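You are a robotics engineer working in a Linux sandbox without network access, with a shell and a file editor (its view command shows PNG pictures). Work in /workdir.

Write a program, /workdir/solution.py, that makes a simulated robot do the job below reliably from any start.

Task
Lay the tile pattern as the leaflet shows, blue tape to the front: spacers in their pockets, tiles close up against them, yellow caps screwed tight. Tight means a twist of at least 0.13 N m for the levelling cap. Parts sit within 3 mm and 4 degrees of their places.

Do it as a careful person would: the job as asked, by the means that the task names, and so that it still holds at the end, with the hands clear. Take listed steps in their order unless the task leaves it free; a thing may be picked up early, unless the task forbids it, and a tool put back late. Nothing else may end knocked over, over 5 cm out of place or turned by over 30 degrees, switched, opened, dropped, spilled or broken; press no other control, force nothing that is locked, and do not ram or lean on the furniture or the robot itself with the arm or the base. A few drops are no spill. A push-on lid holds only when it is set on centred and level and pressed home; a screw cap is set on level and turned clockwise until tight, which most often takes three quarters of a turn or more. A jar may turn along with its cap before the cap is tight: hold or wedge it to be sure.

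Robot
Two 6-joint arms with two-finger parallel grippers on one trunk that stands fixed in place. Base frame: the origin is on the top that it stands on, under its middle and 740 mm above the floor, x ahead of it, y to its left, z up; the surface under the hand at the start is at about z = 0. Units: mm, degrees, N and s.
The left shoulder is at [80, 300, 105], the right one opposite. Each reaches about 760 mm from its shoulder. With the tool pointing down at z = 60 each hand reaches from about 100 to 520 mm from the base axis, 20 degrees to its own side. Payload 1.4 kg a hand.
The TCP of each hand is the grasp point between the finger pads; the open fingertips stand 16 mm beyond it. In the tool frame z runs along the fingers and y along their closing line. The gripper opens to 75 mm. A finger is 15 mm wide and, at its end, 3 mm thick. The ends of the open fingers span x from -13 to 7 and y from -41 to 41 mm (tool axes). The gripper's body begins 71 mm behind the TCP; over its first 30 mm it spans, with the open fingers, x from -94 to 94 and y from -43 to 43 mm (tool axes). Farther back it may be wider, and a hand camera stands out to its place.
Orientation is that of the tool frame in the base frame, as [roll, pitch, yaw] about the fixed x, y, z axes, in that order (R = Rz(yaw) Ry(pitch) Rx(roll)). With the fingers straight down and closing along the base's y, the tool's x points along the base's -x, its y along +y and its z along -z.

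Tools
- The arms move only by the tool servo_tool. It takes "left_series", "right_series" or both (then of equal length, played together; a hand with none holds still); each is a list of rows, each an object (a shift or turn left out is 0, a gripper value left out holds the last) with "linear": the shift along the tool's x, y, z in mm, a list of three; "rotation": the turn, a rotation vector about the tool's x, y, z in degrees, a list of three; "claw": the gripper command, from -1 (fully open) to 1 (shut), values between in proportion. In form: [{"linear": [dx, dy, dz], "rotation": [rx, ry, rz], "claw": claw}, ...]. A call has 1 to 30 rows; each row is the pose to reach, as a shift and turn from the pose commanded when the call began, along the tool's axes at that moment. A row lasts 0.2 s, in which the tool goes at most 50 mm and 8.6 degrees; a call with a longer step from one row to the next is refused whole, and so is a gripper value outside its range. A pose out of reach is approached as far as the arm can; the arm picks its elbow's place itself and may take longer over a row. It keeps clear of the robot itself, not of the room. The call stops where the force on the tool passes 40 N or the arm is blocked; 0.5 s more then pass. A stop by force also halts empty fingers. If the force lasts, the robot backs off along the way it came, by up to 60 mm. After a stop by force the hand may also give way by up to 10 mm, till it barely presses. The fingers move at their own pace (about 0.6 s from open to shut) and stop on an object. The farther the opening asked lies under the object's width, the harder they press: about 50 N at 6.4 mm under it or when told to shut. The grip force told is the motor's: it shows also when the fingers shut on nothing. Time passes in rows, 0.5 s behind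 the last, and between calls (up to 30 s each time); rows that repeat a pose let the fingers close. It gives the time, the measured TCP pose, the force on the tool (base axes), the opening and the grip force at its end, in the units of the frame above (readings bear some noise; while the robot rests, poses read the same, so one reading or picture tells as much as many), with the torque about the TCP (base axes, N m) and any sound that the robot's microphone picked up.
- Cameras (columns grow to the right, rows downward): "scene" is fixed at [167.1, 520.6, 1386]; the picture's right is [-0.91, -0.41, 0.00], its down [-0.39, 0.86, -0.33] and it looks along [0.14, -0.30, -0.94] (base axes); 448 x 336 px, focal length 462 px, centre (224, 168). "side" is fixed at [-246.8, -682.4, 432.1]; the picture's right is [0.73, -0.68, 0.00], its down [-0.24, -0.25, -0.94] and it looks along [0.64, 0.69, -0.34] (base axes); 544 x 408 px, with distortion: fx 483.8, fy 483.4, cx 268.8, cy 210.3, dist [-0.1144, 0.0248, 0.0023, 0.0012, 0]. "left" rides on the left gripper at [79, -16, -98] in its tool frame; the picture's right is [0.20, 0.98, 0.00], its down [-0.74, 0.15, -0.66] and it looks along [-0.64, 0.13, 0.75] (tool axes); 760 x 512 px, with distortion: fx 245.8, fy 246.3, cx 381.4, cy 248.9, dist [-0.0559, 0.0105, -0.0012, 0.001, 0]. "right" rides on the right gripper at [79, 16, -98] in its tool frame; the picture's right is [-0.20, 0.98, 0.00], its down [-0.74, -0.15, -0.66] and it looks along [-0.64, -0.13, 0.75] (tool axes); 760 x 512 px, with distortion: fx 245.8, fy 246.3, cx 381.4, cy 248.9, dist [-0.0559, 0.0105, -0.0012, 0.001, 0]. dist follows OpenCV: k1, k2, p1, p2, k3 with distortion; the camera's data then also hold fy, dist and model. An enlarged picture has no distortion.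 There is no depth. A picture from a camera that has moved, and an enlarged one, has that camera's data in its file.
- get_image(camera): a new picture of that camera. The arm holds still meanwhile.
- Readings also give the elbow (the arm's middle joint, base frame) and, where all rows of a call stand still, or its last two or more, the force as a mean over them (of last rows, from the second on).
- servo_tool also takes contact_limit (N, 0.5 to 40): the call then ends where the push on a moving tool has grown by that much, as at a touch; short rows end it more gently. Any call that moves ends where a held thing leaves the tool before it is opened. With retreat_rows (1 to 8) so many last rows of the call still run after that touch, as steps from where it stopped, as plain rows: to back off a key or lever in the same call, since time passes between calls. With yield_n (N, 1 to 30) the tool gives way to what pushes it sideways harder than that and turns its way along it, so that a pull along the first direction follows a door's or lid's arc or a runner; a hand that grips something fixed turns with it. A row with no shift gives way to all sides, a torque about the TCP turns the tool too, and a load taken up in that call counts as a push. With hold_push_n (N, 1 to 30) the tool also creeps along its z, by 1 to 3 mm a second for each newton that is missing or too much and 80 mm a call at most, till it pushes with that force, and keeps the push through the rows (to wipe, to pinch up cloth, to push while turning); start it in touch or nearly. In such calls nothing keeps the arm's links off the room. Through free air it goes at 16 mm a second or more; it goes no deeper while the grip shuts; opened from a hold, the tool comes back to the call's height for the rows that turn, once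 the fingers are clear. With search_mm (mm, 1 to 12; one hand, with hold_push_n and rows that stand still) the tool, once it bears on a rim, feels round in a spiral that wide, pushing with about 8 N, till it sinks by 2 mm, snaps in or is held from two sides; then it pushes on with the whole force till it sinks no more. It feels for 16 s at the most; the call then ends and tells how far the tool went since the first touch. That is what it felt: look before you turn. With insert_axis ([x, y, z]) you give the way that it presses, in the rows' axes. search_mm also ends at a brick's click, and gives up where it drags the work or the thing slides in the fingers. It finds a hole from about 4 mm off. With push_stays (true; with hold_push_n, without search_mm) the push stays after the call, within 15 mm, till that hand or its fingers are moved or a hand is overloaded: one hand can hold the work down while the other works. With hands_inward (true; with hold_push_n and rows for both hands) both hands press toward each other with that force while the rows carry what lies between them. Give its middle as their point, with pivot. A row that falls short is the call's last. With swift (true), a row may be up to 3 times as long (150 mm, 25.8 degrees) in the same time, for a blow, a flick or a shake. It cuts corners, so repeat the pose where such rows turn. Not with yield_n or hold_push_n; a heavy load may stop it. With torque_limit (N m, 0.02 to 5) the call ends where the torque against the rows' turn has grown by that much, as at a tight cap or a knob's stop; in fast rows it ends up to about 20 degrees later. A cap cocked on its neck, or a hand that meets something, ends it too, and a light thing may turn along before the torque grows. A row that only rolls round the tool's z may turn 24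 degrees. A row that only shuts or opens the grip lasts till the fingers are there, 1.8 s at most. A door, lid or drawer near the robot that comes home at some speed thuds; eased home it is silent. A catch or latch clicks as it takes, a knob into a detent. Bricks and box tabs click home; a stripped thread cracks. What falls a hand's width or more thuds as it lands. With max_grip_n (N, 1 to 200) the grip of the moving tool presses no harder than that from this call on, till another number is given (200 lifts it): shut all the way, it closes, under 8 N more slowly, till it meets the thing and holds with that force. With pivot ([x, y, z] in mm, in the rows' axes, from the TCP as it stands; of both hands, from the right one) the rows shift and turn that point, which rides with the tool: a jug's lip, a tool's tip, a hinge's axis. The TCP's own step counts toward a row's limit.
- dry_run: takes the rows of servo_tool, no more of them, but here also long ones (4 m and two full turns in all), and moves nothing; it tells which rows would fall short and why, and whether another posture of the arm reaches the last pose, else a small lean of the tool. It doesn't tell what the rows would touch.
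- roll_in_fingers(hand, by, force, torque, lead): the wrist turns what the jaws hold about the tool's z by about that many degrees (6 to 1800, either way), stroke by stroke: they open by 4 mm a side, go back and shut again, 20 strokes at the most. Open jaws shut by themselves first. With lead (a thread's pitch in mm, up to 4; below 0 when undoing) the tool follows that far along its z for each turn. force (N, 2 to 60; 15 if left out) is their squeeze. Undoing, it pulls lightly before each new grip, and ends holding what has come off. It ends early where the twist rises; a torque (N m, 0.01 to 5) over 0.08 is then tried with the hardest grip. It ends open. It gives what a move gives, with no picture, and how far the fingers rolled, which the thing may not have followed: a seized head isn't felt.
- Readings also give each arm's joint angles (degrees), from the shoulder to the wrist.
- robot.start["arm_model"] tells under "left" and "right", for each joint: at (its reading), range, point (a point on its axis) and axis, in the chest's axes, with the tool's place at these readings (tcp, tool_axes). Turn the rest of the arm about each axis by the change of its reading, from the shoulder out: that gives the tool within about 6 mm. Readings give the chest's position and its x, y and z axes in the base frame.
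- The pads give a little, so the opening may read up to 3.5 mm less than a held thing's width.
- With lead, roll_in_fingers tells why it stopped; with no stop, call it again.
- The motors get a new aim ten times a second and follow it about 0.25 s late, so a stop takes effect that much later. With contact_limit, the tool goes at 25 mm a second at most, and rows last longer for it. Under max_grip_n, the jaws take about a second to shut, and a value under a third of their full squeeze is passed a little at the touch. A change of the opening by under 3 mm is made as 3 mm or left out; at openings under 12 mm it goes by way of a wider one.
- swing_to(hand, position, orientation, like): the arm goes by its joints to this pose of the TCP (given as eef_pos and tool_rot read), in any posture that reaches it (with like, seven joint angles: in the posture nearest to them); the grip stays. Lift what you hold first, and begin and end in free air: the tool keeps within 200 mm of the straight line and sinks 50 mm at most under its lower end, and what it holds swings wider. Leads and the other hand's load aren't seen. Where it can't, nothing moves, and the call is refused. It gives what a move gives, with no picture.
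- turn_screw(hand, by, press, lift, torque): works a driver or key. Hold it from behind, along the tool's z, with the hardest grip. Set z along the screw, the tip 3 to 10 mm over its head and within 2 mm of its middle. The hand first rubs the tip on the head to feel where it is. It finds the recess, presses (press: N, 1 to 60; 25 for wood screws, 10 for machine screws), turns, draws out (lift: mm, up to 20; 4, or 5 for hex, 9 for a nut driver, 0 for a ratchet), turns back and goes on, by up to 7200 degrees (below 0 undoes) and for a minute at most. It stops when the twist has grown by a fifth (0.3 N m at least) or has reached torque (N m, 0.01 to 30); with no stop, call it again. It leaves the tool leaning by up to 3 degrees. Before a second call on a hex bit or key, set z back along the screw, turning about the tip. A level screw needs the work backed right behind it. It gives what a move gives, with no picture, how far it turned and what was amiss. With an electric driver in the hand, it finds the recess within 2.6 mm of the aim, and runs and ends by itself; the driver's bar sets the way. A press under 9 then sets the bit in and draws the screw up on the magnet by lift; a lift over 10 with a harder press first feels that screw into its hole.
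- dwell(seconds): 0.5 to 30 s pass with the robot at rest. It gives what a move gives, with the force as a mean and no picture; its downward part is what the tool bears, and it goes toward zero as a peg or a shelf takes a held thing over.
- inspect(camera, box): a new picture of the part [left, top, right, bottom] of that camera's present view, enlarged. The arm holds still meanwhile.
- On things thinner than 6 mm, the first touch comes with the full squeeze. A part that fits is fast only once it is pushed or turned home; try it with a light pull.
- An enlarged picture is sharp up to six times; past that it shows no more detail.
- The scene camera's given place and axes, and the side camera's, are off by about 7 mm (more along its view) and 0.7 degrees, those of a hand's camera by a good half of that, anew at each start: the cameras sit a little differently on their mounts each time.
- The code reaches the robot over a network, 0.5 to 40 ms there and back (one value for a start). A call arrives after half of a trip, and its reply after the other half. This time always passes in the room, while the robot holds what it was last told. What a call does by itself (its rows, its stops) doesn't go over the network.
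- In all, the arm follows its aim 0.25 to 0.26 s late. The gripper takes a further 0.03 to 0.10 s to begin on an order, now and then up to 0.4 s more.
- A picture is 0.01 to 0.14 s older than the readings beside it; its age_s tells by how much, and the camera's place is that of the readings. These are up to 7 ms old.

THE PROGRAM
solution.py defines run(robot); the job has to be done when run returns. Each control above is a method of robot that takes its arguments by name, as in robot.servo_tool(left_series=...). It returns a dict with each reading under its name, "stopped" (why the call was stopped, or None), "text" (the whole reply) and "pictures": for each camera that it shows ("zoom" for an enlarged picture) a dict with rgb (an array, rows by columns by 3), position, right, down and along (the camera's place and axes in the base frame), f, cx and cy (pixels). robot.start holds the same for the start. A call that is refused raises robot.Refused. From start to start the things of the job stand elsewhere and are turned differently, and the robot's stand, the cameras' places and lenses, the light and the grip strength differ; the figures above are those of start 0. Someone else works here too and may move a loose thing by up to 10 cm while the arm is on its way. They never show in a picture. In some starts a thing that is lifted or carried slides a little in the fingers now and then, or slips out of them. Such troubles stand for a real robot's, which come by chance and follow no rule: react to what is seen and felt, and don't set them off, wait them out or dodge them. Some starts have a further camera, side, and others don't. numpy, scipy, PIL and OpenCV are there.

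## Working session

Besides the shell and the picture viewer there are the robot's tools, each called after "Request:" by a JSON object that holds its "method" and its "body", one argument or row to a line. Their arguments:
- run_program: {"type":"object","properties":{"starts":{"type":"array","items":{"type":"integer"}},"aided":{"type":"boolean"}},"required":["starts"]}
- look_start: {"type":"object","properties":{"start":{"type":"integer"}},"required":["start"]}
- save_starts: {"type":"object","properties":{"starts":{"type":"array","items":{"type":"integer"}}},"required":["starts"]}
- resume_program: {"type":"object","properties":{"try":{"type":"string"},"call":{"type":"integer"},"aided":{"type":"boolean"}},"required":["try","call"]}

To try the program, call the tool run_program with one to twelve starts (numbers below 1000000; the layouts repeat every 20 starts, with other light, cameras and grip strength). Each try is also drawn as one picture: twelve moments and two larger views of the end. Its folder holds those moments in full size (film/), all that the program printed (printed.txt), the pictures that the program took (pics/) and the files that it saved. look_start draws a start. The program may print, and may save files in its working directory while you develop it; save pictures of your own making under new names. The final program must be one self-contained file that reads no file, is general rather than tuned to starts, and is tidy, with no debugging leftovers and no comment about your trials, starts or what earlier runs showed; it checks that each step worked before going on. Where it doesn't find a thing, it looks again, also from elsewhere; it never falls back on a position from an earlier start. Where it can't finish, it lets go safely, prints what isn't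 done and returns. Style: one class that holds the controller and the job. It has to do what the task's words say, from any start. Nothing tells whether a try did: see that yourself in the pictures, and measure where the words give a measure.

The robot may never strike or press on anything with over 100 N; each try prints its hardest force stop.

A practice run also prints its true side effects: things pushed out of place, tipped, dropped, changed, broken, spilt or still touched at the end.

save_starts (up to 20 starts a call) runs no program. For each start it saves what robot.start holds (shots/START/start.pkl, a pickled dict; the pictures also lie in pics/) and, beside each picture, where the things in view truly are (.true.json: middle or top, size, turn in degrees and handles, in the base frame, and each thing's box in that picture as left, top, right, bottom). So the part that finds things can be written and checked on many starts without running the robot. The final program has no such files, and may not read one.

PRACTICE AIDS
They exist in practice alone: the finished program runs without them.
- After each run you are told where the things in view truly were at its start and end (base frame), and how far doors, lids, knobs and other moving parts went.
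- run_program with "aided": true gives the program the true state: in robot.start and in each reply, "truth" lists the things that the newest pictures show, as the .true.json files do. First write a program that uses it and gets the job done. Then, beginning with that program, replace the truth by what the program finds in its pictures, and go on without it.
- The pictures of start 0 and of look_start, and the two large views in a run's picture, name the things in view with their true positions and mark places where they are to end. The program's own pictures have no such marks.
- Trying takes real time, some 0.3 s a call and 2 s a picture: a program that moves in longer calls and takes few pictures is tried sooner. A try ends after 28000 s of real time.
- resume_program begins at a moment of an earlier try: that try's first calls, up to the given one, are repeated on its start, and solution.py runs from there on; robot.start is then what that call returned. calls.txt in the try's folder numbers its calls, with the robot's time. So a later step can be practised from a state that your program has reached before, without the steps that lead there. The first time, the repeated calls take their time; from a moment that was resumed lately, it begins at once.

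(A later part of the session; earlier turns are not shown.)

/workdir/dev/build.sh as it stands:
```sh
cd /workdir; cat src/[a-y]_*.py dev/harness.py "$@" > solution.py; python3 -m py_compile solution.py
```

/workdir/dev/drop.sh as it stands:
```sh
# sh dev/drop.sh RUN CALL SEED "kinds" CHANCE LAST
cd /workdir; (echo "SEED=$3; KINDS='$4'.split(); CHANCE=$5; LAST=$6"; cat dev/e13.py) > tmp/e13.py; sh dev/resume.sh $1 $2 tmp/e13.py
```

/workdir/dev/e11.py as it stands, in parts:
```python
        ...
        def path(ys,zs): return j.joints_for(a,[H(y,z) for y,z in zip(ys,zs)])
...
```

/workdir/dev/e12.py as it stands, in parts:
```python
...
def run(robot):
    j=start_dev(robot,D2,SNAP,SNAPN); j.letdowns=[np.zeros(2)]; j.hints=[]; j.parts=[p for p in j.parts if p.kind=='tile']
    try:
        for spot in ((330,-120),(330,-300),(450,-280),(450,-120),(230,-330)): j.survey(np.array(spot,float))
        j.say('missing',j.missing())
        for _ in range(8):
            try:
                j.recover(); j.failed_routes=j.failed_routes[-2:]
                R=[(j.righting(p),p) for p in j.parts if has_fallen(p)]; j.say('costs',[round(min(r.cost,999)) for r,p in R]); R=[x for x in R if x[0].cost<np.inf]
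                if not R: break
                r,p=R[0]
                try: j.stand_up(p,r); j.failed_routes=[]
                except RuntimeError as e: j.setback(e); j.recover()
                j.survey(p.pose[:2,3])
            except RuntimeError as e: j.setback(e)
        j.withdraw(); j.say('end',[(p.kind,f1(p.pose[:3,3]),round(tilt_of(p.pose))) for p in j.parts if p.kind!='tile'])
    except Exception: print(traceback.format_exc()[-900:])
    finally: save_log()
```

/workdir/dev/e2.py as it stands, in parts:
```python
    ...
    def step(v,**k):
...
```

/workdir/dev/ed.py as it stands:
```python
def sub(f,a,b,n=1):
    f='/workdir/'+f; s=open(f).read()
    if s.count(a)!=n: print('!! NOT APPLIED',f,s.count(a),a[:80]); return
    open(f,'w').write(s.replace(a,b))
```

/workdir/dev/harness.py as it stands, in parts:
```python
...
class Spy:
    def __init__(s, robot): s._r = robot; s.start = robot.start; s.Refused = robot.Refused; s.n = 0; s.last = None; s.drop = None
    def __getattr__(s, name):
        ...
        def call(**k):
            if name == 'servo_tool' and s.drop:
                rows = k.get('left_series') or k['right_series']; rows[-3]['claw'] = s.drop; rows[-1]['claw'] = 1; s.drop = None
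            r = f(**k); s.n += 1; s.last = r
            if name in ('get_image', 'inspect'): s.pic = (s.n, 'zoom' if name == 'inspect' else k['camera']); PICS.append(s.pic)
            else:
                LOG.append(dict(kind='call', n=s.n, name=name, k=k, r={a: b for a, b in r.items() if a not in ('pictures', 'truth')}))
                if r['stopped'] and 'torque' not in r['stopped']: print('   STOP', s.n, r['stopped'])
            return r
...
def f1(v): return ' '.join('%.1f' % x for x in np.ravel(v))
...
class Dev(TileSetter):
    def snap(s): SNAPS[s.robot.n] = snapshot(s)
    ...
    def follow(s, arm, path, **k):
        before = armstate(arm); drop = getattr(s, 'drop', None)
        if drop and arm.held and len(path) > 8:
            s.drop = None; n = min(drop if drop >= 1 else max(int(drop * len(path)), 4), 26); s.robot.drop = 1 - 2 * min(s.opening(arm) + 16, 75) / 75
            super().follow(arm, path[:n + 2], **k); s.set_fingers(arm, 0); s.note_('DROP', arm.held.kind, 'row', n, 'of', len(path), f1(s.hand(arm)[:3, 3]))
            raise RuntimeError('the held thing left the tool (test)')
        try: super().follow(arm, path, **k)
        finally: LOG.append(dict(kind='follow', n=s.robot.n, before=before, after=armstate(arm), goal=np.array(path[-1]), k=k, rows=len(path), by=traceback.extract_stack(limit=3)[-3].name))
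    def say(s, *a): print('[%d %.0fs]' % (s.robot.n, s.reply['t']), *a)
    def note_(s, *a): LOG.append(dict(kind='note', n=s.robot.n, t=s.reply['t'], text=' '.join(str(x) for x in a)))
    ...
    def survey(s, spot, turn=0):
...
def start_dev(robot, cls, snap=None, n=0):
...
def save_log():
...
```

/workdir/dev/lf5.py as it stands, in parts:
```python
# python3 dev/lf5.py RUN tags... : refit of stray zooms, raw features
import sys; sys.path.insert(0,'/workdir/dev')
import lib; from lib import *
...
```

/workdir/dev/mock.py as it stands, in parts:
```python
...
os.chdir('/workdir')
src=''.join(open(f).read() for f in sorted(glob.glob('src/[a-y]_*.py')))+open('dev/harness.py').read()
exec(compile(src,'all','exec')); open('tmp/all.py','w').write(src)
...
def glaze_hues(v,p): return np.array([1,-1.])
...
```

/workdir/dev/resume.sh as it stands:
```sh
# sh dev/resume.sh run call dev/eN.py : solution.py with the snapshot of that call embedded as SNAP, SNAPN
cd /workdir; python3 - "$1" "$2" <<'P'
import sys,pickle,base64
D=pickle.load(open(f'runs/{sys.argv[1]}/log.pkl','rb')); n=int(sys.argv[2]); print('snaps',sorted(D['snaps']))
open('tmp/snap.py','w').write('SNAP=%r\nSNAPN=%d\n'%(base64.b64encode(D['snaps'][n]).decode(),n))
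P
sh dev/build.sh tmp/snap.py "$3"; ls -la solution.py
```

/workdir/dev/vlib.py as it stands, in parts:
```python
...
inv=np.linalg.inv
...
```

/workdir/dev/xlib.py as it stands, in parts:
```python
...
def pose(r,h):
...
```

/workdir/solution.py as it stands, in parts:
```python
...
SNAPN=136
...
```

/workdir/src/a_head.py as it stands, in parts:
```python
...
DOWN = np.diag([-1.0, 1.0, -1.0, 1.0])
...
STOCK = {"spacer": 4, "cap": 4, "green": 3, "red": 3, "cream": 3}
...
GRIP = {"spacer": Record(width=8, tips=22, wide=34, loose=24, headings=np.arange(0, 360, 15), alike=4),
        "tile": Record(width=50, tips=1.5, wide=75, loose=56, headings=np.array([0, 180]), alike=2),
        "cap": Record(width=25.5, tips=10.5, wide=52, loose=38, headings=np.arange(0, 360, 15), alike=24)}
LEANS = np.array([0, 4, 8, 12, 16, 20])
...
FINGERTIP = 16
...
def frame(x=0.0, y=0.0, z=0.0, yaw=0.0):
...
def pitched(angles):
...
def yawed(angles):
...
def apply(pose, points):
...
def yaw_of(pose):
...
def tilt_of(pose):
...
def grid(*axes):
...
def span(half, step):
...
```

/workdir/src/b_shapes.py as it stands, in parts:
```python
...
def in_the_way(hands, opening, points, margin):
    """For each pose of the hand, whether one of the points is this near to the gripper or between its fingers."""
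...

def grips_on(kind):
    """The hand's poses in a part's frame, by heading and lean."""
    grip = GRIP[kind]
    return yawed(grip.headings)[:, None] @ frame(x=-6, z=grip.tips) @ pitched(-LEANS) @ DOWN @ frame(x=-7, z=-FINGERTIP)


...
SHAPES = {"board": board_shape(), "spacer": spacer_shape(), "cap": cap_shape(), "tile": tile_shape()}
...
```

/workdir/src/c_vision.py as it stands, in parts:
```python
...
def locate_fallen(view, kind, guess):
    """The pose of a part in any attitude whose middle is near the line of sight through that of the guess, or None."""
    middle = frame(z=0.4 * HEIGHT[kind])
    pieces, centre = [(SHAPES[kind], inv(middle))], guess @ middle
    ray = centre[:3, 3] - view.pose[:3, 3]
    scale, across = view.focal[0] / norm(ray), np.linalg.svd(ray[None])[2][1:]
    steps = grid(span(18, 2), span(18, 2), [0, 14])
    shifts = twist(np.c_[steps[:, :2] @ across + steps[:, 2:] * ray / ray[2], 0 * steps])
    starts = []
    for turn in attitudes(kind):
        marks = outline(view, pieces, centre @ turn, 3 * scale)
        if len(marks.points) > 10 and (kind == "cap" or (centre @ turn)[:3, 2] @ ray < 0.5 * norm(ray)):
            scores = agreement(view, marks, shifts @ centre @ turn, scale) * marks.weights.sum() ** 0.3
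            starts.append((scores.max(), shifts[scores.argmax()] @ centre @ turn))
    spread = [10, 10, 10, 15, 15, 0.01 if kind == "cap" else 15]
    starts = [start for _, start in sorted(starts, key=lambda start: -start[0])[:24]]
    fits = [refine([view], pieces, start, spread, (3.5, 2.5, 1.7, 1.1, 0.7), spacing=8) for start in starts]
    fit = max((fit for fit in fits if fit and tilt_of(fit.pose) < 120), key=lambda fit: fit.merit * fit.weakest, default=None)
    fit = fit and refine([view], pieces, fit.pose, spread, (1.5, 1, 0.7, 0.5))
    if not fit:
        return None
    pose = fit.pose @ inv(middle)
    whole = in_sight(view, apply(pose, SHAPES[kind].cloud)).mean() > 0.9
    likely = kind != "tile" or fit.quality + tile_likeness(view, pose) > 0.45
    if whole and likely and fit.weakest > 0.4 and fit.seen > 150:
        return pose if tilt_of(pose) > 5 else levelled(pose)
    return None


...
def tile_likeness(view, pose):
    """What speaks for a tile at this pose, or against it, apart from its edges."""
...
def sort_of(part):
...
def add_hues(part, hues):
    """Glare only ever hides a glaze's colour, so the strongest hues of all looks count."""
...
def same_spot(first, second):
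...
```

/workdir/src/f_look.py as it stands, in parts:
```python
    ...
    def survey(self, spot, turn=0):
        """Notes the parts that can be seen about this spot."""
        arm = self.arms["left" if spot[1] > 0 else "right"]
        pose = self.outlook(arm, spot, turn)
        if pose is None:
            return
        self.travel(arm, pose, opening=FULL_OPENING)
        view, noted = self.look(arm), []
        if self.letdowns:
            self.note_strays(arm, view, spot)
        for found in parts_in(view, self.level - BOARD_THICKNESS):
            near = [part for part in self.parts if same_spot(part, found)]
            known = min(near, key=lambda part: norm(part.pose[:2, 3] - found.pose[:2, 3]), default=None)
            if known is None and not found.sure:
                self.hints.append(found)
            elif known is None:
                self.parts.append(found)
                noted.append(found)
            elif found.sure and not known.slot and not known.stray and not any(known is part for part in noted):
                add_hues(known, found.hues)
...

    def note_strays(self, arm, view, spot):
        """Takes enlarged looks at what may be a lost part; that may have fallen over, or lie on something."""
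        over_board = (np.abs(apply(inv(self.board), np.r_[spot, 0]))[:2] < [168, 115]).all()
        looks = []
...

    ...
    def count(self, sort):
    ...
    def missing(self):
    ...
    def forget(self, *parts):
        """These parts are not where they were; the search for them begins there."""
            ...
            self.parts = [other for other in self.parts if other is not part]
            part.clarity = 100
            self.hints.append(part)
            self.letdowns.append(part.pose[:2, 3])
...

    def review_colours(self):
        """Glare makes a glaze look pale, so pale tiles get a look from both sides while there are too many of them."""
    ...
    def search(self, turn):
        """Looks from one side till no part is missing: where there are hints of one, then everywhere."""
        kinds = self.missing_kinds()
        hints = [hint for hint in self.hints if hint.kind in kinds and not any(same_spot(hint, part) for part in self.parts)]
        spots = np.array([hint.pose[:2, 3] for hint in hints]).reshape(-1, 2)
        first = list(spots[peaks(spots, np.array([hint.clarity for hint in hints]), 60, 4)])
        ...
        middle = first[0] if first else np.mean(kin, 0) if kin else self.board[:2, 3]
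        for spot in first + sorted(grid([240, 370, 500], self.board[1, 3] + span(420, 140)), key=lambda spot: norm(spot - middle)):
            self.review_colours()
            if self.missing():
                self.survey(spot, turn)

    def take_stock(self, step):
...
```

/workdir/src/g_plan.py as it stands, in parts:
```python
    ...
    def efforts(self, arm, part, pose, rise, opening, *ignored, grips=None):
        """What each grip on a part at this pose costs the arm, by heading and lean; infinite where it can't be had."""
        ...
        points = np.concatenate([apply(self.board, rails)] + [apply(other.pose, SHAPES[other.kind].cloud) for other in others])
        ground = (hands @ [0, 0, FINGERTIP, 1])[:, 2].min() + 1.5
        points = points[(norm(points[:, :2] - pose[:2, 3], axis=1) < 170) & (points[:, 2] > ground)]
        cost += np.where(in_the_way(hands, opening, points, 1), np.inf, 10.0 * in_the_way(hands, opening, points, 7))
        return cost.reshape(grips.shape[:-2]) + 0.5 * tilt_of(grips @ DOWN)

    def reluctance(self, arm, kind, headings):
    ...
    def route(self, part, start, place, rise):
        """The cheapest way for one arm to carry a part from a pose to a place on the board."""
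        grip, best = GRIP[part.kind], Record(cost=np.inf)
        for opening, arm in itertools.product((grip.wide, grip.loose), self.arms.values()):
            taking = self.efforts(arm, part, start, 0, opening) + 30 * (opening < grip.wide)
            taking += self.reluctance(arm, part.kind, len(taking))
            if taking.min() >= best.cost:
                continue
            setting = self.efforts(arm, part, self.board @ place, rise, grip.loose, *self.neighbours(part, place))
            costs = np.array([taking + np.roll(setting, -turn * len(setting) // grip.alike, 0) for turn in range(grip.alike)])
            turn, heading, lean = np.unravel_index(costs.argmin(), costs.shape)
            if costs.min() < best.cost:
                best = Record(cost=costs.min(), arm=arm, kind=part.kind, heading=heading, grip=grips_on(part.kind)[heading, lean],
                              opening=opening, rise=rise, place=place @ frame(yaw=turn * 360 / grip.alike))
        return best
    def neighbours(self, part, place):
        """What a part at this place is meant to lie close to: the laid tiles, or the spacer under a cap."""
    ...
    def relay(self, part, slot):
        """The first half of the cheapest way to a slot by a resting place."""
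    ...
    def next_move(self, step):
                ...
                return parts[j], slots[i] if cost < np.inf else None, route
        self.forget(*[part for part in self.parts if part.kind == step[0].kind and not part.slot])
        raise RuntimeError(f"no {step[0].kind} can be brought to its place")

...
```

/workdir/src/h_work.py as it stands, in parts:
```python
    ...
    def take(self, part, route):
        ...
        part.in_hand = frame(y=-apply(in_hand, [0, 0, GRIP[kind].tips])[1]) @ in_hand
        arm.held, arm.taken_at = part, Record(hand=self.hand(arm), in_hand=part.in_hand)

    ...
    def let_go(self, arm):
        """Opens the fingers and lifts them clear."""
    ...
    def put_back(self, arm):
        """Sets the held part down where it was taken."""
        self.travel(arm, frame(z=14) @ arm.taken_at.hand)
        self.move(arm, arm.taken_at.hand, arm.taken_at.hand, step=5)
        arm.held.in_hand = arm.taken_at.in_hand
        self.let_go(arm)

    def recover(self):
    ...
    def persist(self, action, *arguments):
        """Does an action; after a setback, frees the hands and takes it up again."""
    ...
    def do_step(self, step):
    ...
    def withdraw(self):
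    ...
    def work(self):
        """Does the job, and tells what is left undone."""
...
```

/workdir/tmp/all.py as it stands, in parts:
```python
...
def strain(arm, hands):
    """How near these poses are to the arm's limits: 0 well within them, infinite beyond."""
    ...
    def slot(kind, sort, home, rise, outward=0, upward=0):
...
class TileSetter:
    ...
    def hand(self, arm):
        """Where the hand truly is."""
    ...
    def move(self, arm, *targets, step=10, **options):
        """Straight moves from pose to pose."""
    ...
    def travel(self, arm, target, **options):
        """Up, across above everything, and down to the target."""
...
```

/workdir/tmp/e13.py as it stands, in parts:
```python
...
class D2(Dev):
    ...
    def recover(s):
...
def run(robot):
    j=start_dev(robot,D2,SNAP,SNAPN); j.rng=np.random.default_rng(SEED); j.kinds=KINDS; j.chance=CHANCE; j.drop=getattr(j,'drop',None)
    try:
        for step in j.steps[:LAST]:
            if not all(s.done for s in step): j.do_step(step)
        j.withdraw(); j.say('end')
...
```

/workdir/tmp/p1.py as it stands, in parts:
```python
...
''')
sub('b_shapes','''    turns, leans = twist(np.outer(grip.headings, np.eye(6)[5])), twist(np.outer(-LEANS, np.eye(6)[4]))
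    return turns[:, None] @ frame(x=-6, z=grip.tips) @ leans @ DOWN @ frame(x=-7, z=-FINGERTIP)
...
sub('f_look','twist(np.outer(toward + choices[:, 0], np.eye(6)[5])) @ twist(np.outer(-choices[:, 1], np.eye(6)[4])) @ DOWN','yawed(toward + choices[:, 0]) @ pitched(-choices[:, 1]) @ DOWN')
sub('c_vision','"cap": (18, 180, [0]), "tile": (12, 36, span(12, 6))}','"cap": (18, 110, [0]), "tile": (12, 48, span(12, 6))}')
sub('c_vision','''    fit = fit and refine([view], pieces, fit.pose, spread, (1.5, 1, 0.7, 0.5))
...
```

View /workdir/tmp/a.png

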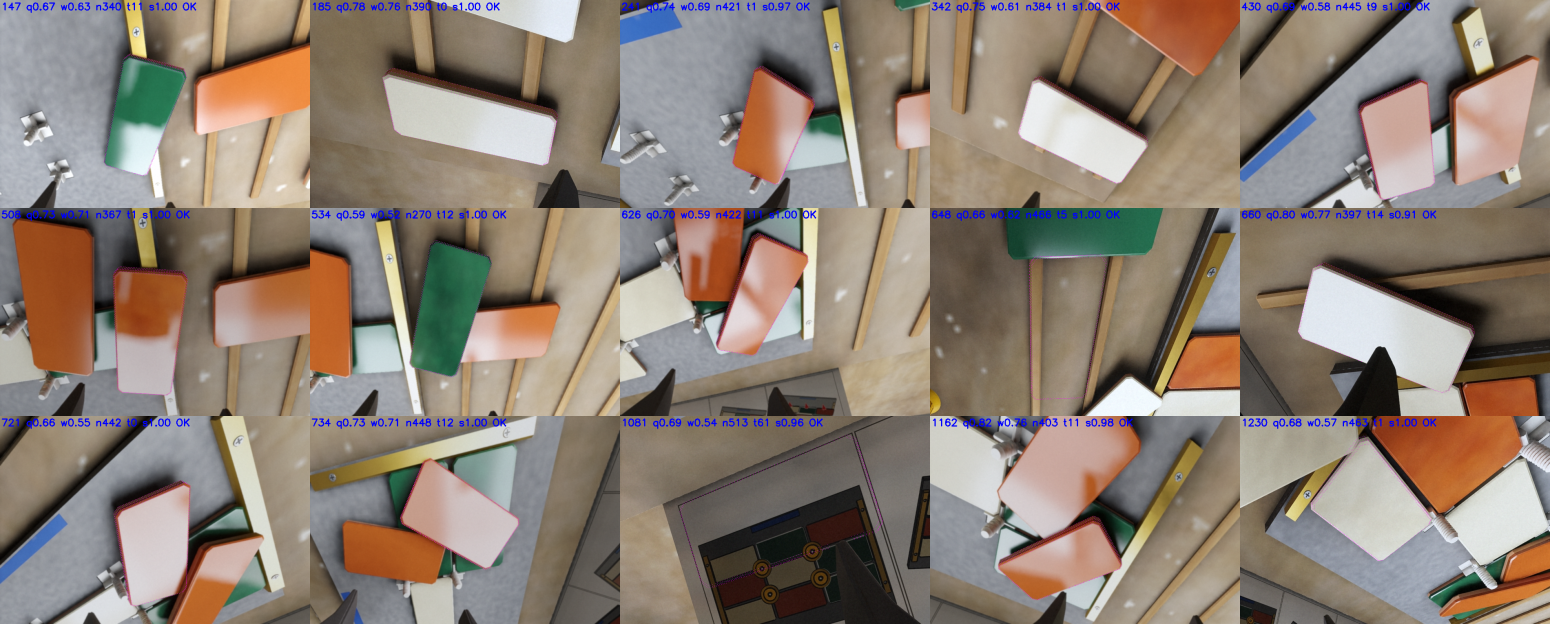

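```bash
cd /workdir; cat > tmp/p2.py <<'E'
import sys; sys.path.insert(0,'/workdir/dev')
import ed
def sub(f,a,b): ed.sub("src/"+f+".py",a,b)
sub('c_vision','''    likely = kind != "tile" or fit.quality + tile_likeness(view, pose) > 0.45
''','''    likely = kind != "tile" or tile_likeness(view, pose) > -0.08 and tilt_of(pose) < 50
''')
sub('b_shapes','''def grips_on(kind):
    """The hand's poses in a part's frame, by heading and lean."""
    grip = GRIP[kind]
    return yawed(grip.headings)[:, None] @ frame(x=-6, z=grip.tips) @ pitched(-LEANS) @ DOWN @ frame(x=-7, z=-FINGERTIP)
''','''def grips_on(kind, shifts=(0,)):
    """The hand's poses in a part's frame, by heading and lean; the leans repeat for each shift from the middle."""
    grip = GRIP[kind]
    leaning = np.concatenate([frame(x=shift - 6, z=grip.tips) @ pitched(-LEANS) for shift in shifts])
    return yawed(grip.headings)[:, None] @ leaning @ DOWN @ frame(x=-7, z=-FINGERTIP)
''')
sub('g_plan','''        ground = (hands @ [0, 0, FINGERTIP, 1])[:, 2].min() + 1.5
''','''        tips = grips @ [0, 0, FINGERTIP, 1]
        ground = (tips @ pose[2]).min() + 1.5
''')
sub('g_plan','''+ 0.5 * tilt_of(grips @ DOWN)
''','''+ 0.5 * tilt_of(grips @ DOWN) + 0.6 * norm(tips[..., :2], axis=-1)
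''')
sub('g_plan','''        grip, best = GRIP[part.kind], Record(cost=np.inf)
        for opening, arm in itertools.product((grip.wide, grip.loose), self.arms.values()):
            taking = self.efforts(arm, part, start, 0, opening) + 30 * (opening < grip.wide)
''','''        grip, best = GRIP[part.kind], Record(cost=np.inf)
        grips = grips_on(part.kind, span(32, 8) if part.stray and part.kind == "tile" else [0])
        for opening, arm in itertools.product((grip.wide, grip.loose), self.arms.values()):
            taking = self.efforts(arm, part, start, 0, opening, grips=grips) + 30 * (opening < grip.wide)
''')
sub('g_plan','''*self.neighbours(part, place))
            costs = np.array''','''*self.neighbours(part, place), grips=grips)
            costs = np.array''')
sub('g_plan','grip=grips_on(part.kind)[heading, lean],','grip=grips[heading, lean],')
sub('g_plan','''        self.forget(*[part for part in self.parts if part.kind == step[0].kind and not part.slot])
''','''        wanted = {slot.sort for slot in step if not slot.part}
        self.forget(*[part for part in self.parts if sort_of(part) in wanted and not part.slot])
''')
sub('f_look','''        if self.letdowns:
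            self.note_strays''','''        if any(norm(spot - letdown) < 220 for letdown in self.letdowns):
            self.note_strays''')
sub('f_look','''        over_board = (np.abs''','''        for part in self.parts:
            if part.stray and not part.slot and norm(part.pose[:2, 3] - spot) < 40:
                add_hues(part, glaze_hues(view, part.pose))
        over_board = (np.abs''')
sub('f_look','''        """Looks from one side till no part is missing: where there are hints of one, then everywhere."""''','''        """Looks till no part is missing: from three sides where there are hints of one, then from one side everywhere."""''')
sub('f_look','''        for spot in first + sorted(grid([240, 370, 500], self.board[1, 3] + span(420, 140)), key=lambda spot: norm(spot - middle)):
            self.review_colours()
            if self.missing():
                self.survey(spot, turn)
''','''        everywhere = sorted(grid([240, 370, 500], self.board[1, 3] + span(420, 140)), key=lambda spot: norm(spot - middle))
        for side, spot in [*itertools.product((0, 65, -65), first), *itertools.product([0], everywhere)]:
            self.review_colours()
            if self.missing():
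                self.survey(spot, turn + side)
''')
sub('h_work','''Record(hand=self.hand(arm), in_hand=part.in_hand)''','''Record(hand=self.hand(arm), pose=self.hand(arm) @ part.in_hand)''')
sub('h_work','''        self.travel(arm, frame(z=14) @ arm.taken_at.hand)
        self.move(arm, arm.taken_at.hand, arm.taken_at.hand, step=5)
        arm.held.in_hand = arm.taken_at.in_hand
        self.let_go(arm)
''','''        part, taken = arm.held, arm.taken_at
        self.travel(arm, frame(z=14) @ taken.hand)
        self.move(arm, taken.hand, taken.hand, step=5)
        self.let_go(arm)
        part.pose = taken.pose
''')
ed.sub('dev/harness.py','''            super().follow(arm, path[:n + 2], **k); s.set''','''            d, s.robot.drop = s.robot.drop, None
            if n > 11: super().follow(arm, path[:n - 8], **k)
            s.robot.drop = d; super().follow(arm, path[n - 8 if n > 11 else 0:n + 2], **k); s.set''')
ed.sub('dev/harness.py','''            r = f(**k); s.n += 1; s.last = r
''','''            if s.n > getattr(s, 'limit', 1e9): raise SystemError('enough calls')
            r = f(**k); s.n += 1; s.last = r
''')
ed.sub('dev/harness.py','''self.n = 0''','''''',0)
ed.sub('dev/harness.py','s.last = None; s.drop = None','s.last = None; s.drop = None; s.limit = 1e9')
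ed.sub('dev/e13.py','''j.drop=getattr(j,'drop',None)''','''j.drop=None; j.just=False; j.robot.limit=SNAPN+LIMIT''')
ed.sub('dev/e13.py','''    try:
        for step''','''    try:
        j.recover()
        for step''')
ed.sub('dev/drop.sh','LAST=$6"','LAST=$6; LIMIT=$7"')
E
python3 tmp/p2.py; cat > tmp/rt.py <<'E'
for p in j.parts:
    if p.kind=='tile' and not p.slot:
        for s in j.steps[1]+j.steps[2]:
            if not s.part and s.sort==sort_of(p):
                t=time.process_time(); r=j.route(p,p.pose,s.place,s.rise); q=r if r.cost<np.inf else j.relay(p,s); print(sort_of(p),p.stray,f1(p.pose[:3,3]),'%.0f'%r.cost, q and (q.cost,q.opening,f1(q.grip[:3,3])),'%.1f'%(time.process_time()-t))
E
python3 dev/mock.py 027_start305 241 'exec(open("tmp/rt.py").read())';python3 dev/mock.py 027_start305 626 'exec(open("tmp/rt.py").read())'; python3 dev/mock.py 019_start101 64 'for s in j.steps: j.do_step(s)'
```

```text
cream False 471.0 429.9 24.4 6 (np.float64(6.023563578186451), 75, '-1.0 0.0 17.5') 0.0
cream False 471.0 429.9 24.4 32 (np.float64(31.789745878972557), 75, '4.9 -0.0 18.9') 0.0
red False 366.8 427.9 23.2 26 (np.float64(25.540543577200367), 75, '3.7 -0.0 18.8') 0.0
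red False 366.8 427.9 23.2 9 (np.float64(9.179538022182474), 75, '0.1 -0.0 17.9') 0.0
red False 369.0 297.4 21.6 21 (np.float64(20.874598245881852), 75, '3.7 -0.0 18.8') 0.0
red False 369.0 297.4 21.6 9 (np.float64(9.179538022182474), 75, '0.1 -0.0 17.9') 0.0
green False 264.2 295.8 21.7 5 (np.float64(5.199999999999999), 75, '-1.0 0.0 17.5') 0.0
cream False 478.7 -215.5 21.1 15 (np.float64(15.016439846163983), 75, '2.5 -0.0 18.6') 0.0
cream False 478.7 -215.5 21.1 4 (np.float64(4.481139063464679), 75, '-1.0 0.0 17.5') 0.0
cream False 374.1 -215.6 20.8 15 (np.float64(15.016439846163983), 75, '-2.5 0.0 18.6') 0.0
cream False 374.1 -215.6 20.8 4 (np.float64(4.481139063464679), 75, '-1.0 0.0 17.5') 0.0
green False 269.6 -217.0 20.0 inf (np.float64(3.2), 75, '-1.0 0.0 17.5') 0.6
red True 353.9 127.0 36.0 34 (np.float64(34.183560153836055), 75, '18.5 -0.0 18.6') 0.1
red True 353.9 127.0 36.0 34 (np.float64(34.183560153836055), 75, '18.5 -0.0 18.6') 0.1
end t 0 calls 241 cpu 2
red True 353.2 125.0 34.8 inf None 0.5
red True 402.5 149.9 40.4 46 (np.float64(46.21643984616398), 75, '-13.5 0.0 18.6') 0.1
end t 0 calls 626 cpu 1
end t 693 calls 569 cpu 10
```

```bash
cd /workdir; sh dev/drop.sh 022_start305 136 1 "tile" 1 4 380 | tail -1
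```

```text
-rw-r--r-- 1 agent agent 126103 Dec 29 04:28 solution.py
```

Request:
{"method": "resume_program", "body": {
  "try": "022_start305",
  "call": 136
}}

```text
start 305: the program ran to its end; ended at 1364 s after 381 calls; force stops 0; side effects: none; picture: runs/028_start305/film.png
truly, at the start (base frame, mm): backer board middle [370.0, 40.0, 23.0], turned -90.0 degrees; glazed tile middle [370.0, 425.0, 23.0], turned -90.0 degrees; glazed tile middle [265.0, 295.0, 23.0], turned -90.0 degrees; glazed tile middle [370.0, -215.0, 23.0], turned -90.0 degrees; glazed tile middle [475.0, 295.0, 23.0], turned -90.0 degrees; glazed tile middle [475.0, -215.0, 23.0], turned -90.0 degrees; glazed tile middle [265.0, 425.0, 23.0], turned -90.0 degrees; glazed tile middle [265.0, -215.0, 23.0], turned -90.0 degrees; glazed tile middle [370.0, 295.0, 23.0], turned -90.0 degrees; glazed tile middle [475.0, 425.0, 23.0], turned -90.0 degrees; levelling spacer middle [250.0, -310.0, 32.0], turned -90.0 degrees; levelling spacer middle [330.0, -310.0, 32.0], turned -90.0 degrees; levelling spacer middle [410.0, -310.0, 32.0], turned -90.0 degrees; levelling spacer middle [490.0, -310.0, 32.0], turned -90.0 degrees; levelling cap middle [235.0, -391.0, 24.0], turned -148.0 degrees; levelling cap middle [330.0, -372.0, 24.0], turned -90.0 degrees
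truly, at the end (base frame, mm): backer board middle [370.0, 40.0, 23.0], turned -90.0 degrees; glazed tile middle [371.0, 321.0, 32.0], turned -147.0 degrees; glazed tile middle [339.0, 236.0, 27.0], turned 175.0 degrees; glazed tile middle [370.0, -215.0, 23.0], turned -90.0 degrees; glazed tile middle [369.0, 143.0, 29.0], turned 90.0 degrees; glazed tile middle [424.0, -64.0, 29.0], turned 90.0 degrees; glazed tile middle [369.0, -64.0, 29.0], turned 90.0 degrees; glazed tile middle [423.0, 144.0, 29.0], turned 90.0 degrees; glazed tile middle [370.0, 295.0, 23.0], turned -90.0 degrees; glazed tile middle [369.0, 40.0, 29.0], turned 90.0 degrees; levelling spacer middle [397.0, -12.0, 41.0], turned 180.0 degrees; levelling spacer middle [343.0, -12.0, 41.0], turned 180.0 degrees; levelling spacer middle [343.0, 91.0, 41.0], turned -180.0 degrees; levelling spacer middle [397.0, 92.0, 41.0], turned -90.0 degrees; levelling cap middle [235.0, -391.0, 24.0], turned -148.0 degrees; levelling cap middle [330.0, -372.0, 24.0], turned -90.0 degrees
[145 281s] SETBACK the held thing left the tool (test)
[145 281s]   lost/put green 368.2 144.7 89.4 on board -104.8 -0.0
[148 285s] strays after 1 zooms | green 367.9 158.7 32.3 yaw 105 tilt 6
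[171 336s] SETBACK the held thing left the tool (test)
[171 336s]   lost/put red 370.3 -64.0 85.8 on board 105.0 -1.4
[175 345s] strays after 1 zooms | red 381.0 -1.8 37.0 yaw 95 tilt 27
[178 360s] SETBACK the hand is held up
[181 367s] SETBACK the hand is held up
[209 419s] SETBACK the held thing left the tool (test)
[209 419s]   lost/put cream 370.8 159.6 89.1 on board -121.9 0.3
[244 514s] SETBACK the held thing left the tool (test)
[244 514s]   lost/put green 359.7 223.5 90.5 on board -183.4 -7.3
[247 516s] strays after 1 zooms | green 338.9 239.2 25.2 yaw 176 tilt 27
[286 599s] SETBACK the held thing left the tool (test)
[286 599s]   lost/put red 373.8 290.1 89.0 on board -251.3 6.7
[461 1125s] SETBACK the tile is not where it was
[467 1130s] strays after 4 zooms | red 368.9 323.7 31.1 yaw 34 tilt 0
ox=box)["pictures"]["zoom"]
              ~~~~~~~~~~~~~~~~~~^^^^^^^^^^^^^^^^^^^^^^^^^^
  File "solution.py", line 1647, in call
    if s.n > getattr(s, 'limit', 1e9): raise SystemError('enough calls')
                                       ^^^^^^^^^^^^^^^^^^^^^^^^^^^^^^^^^
SystemError: enough calls
```

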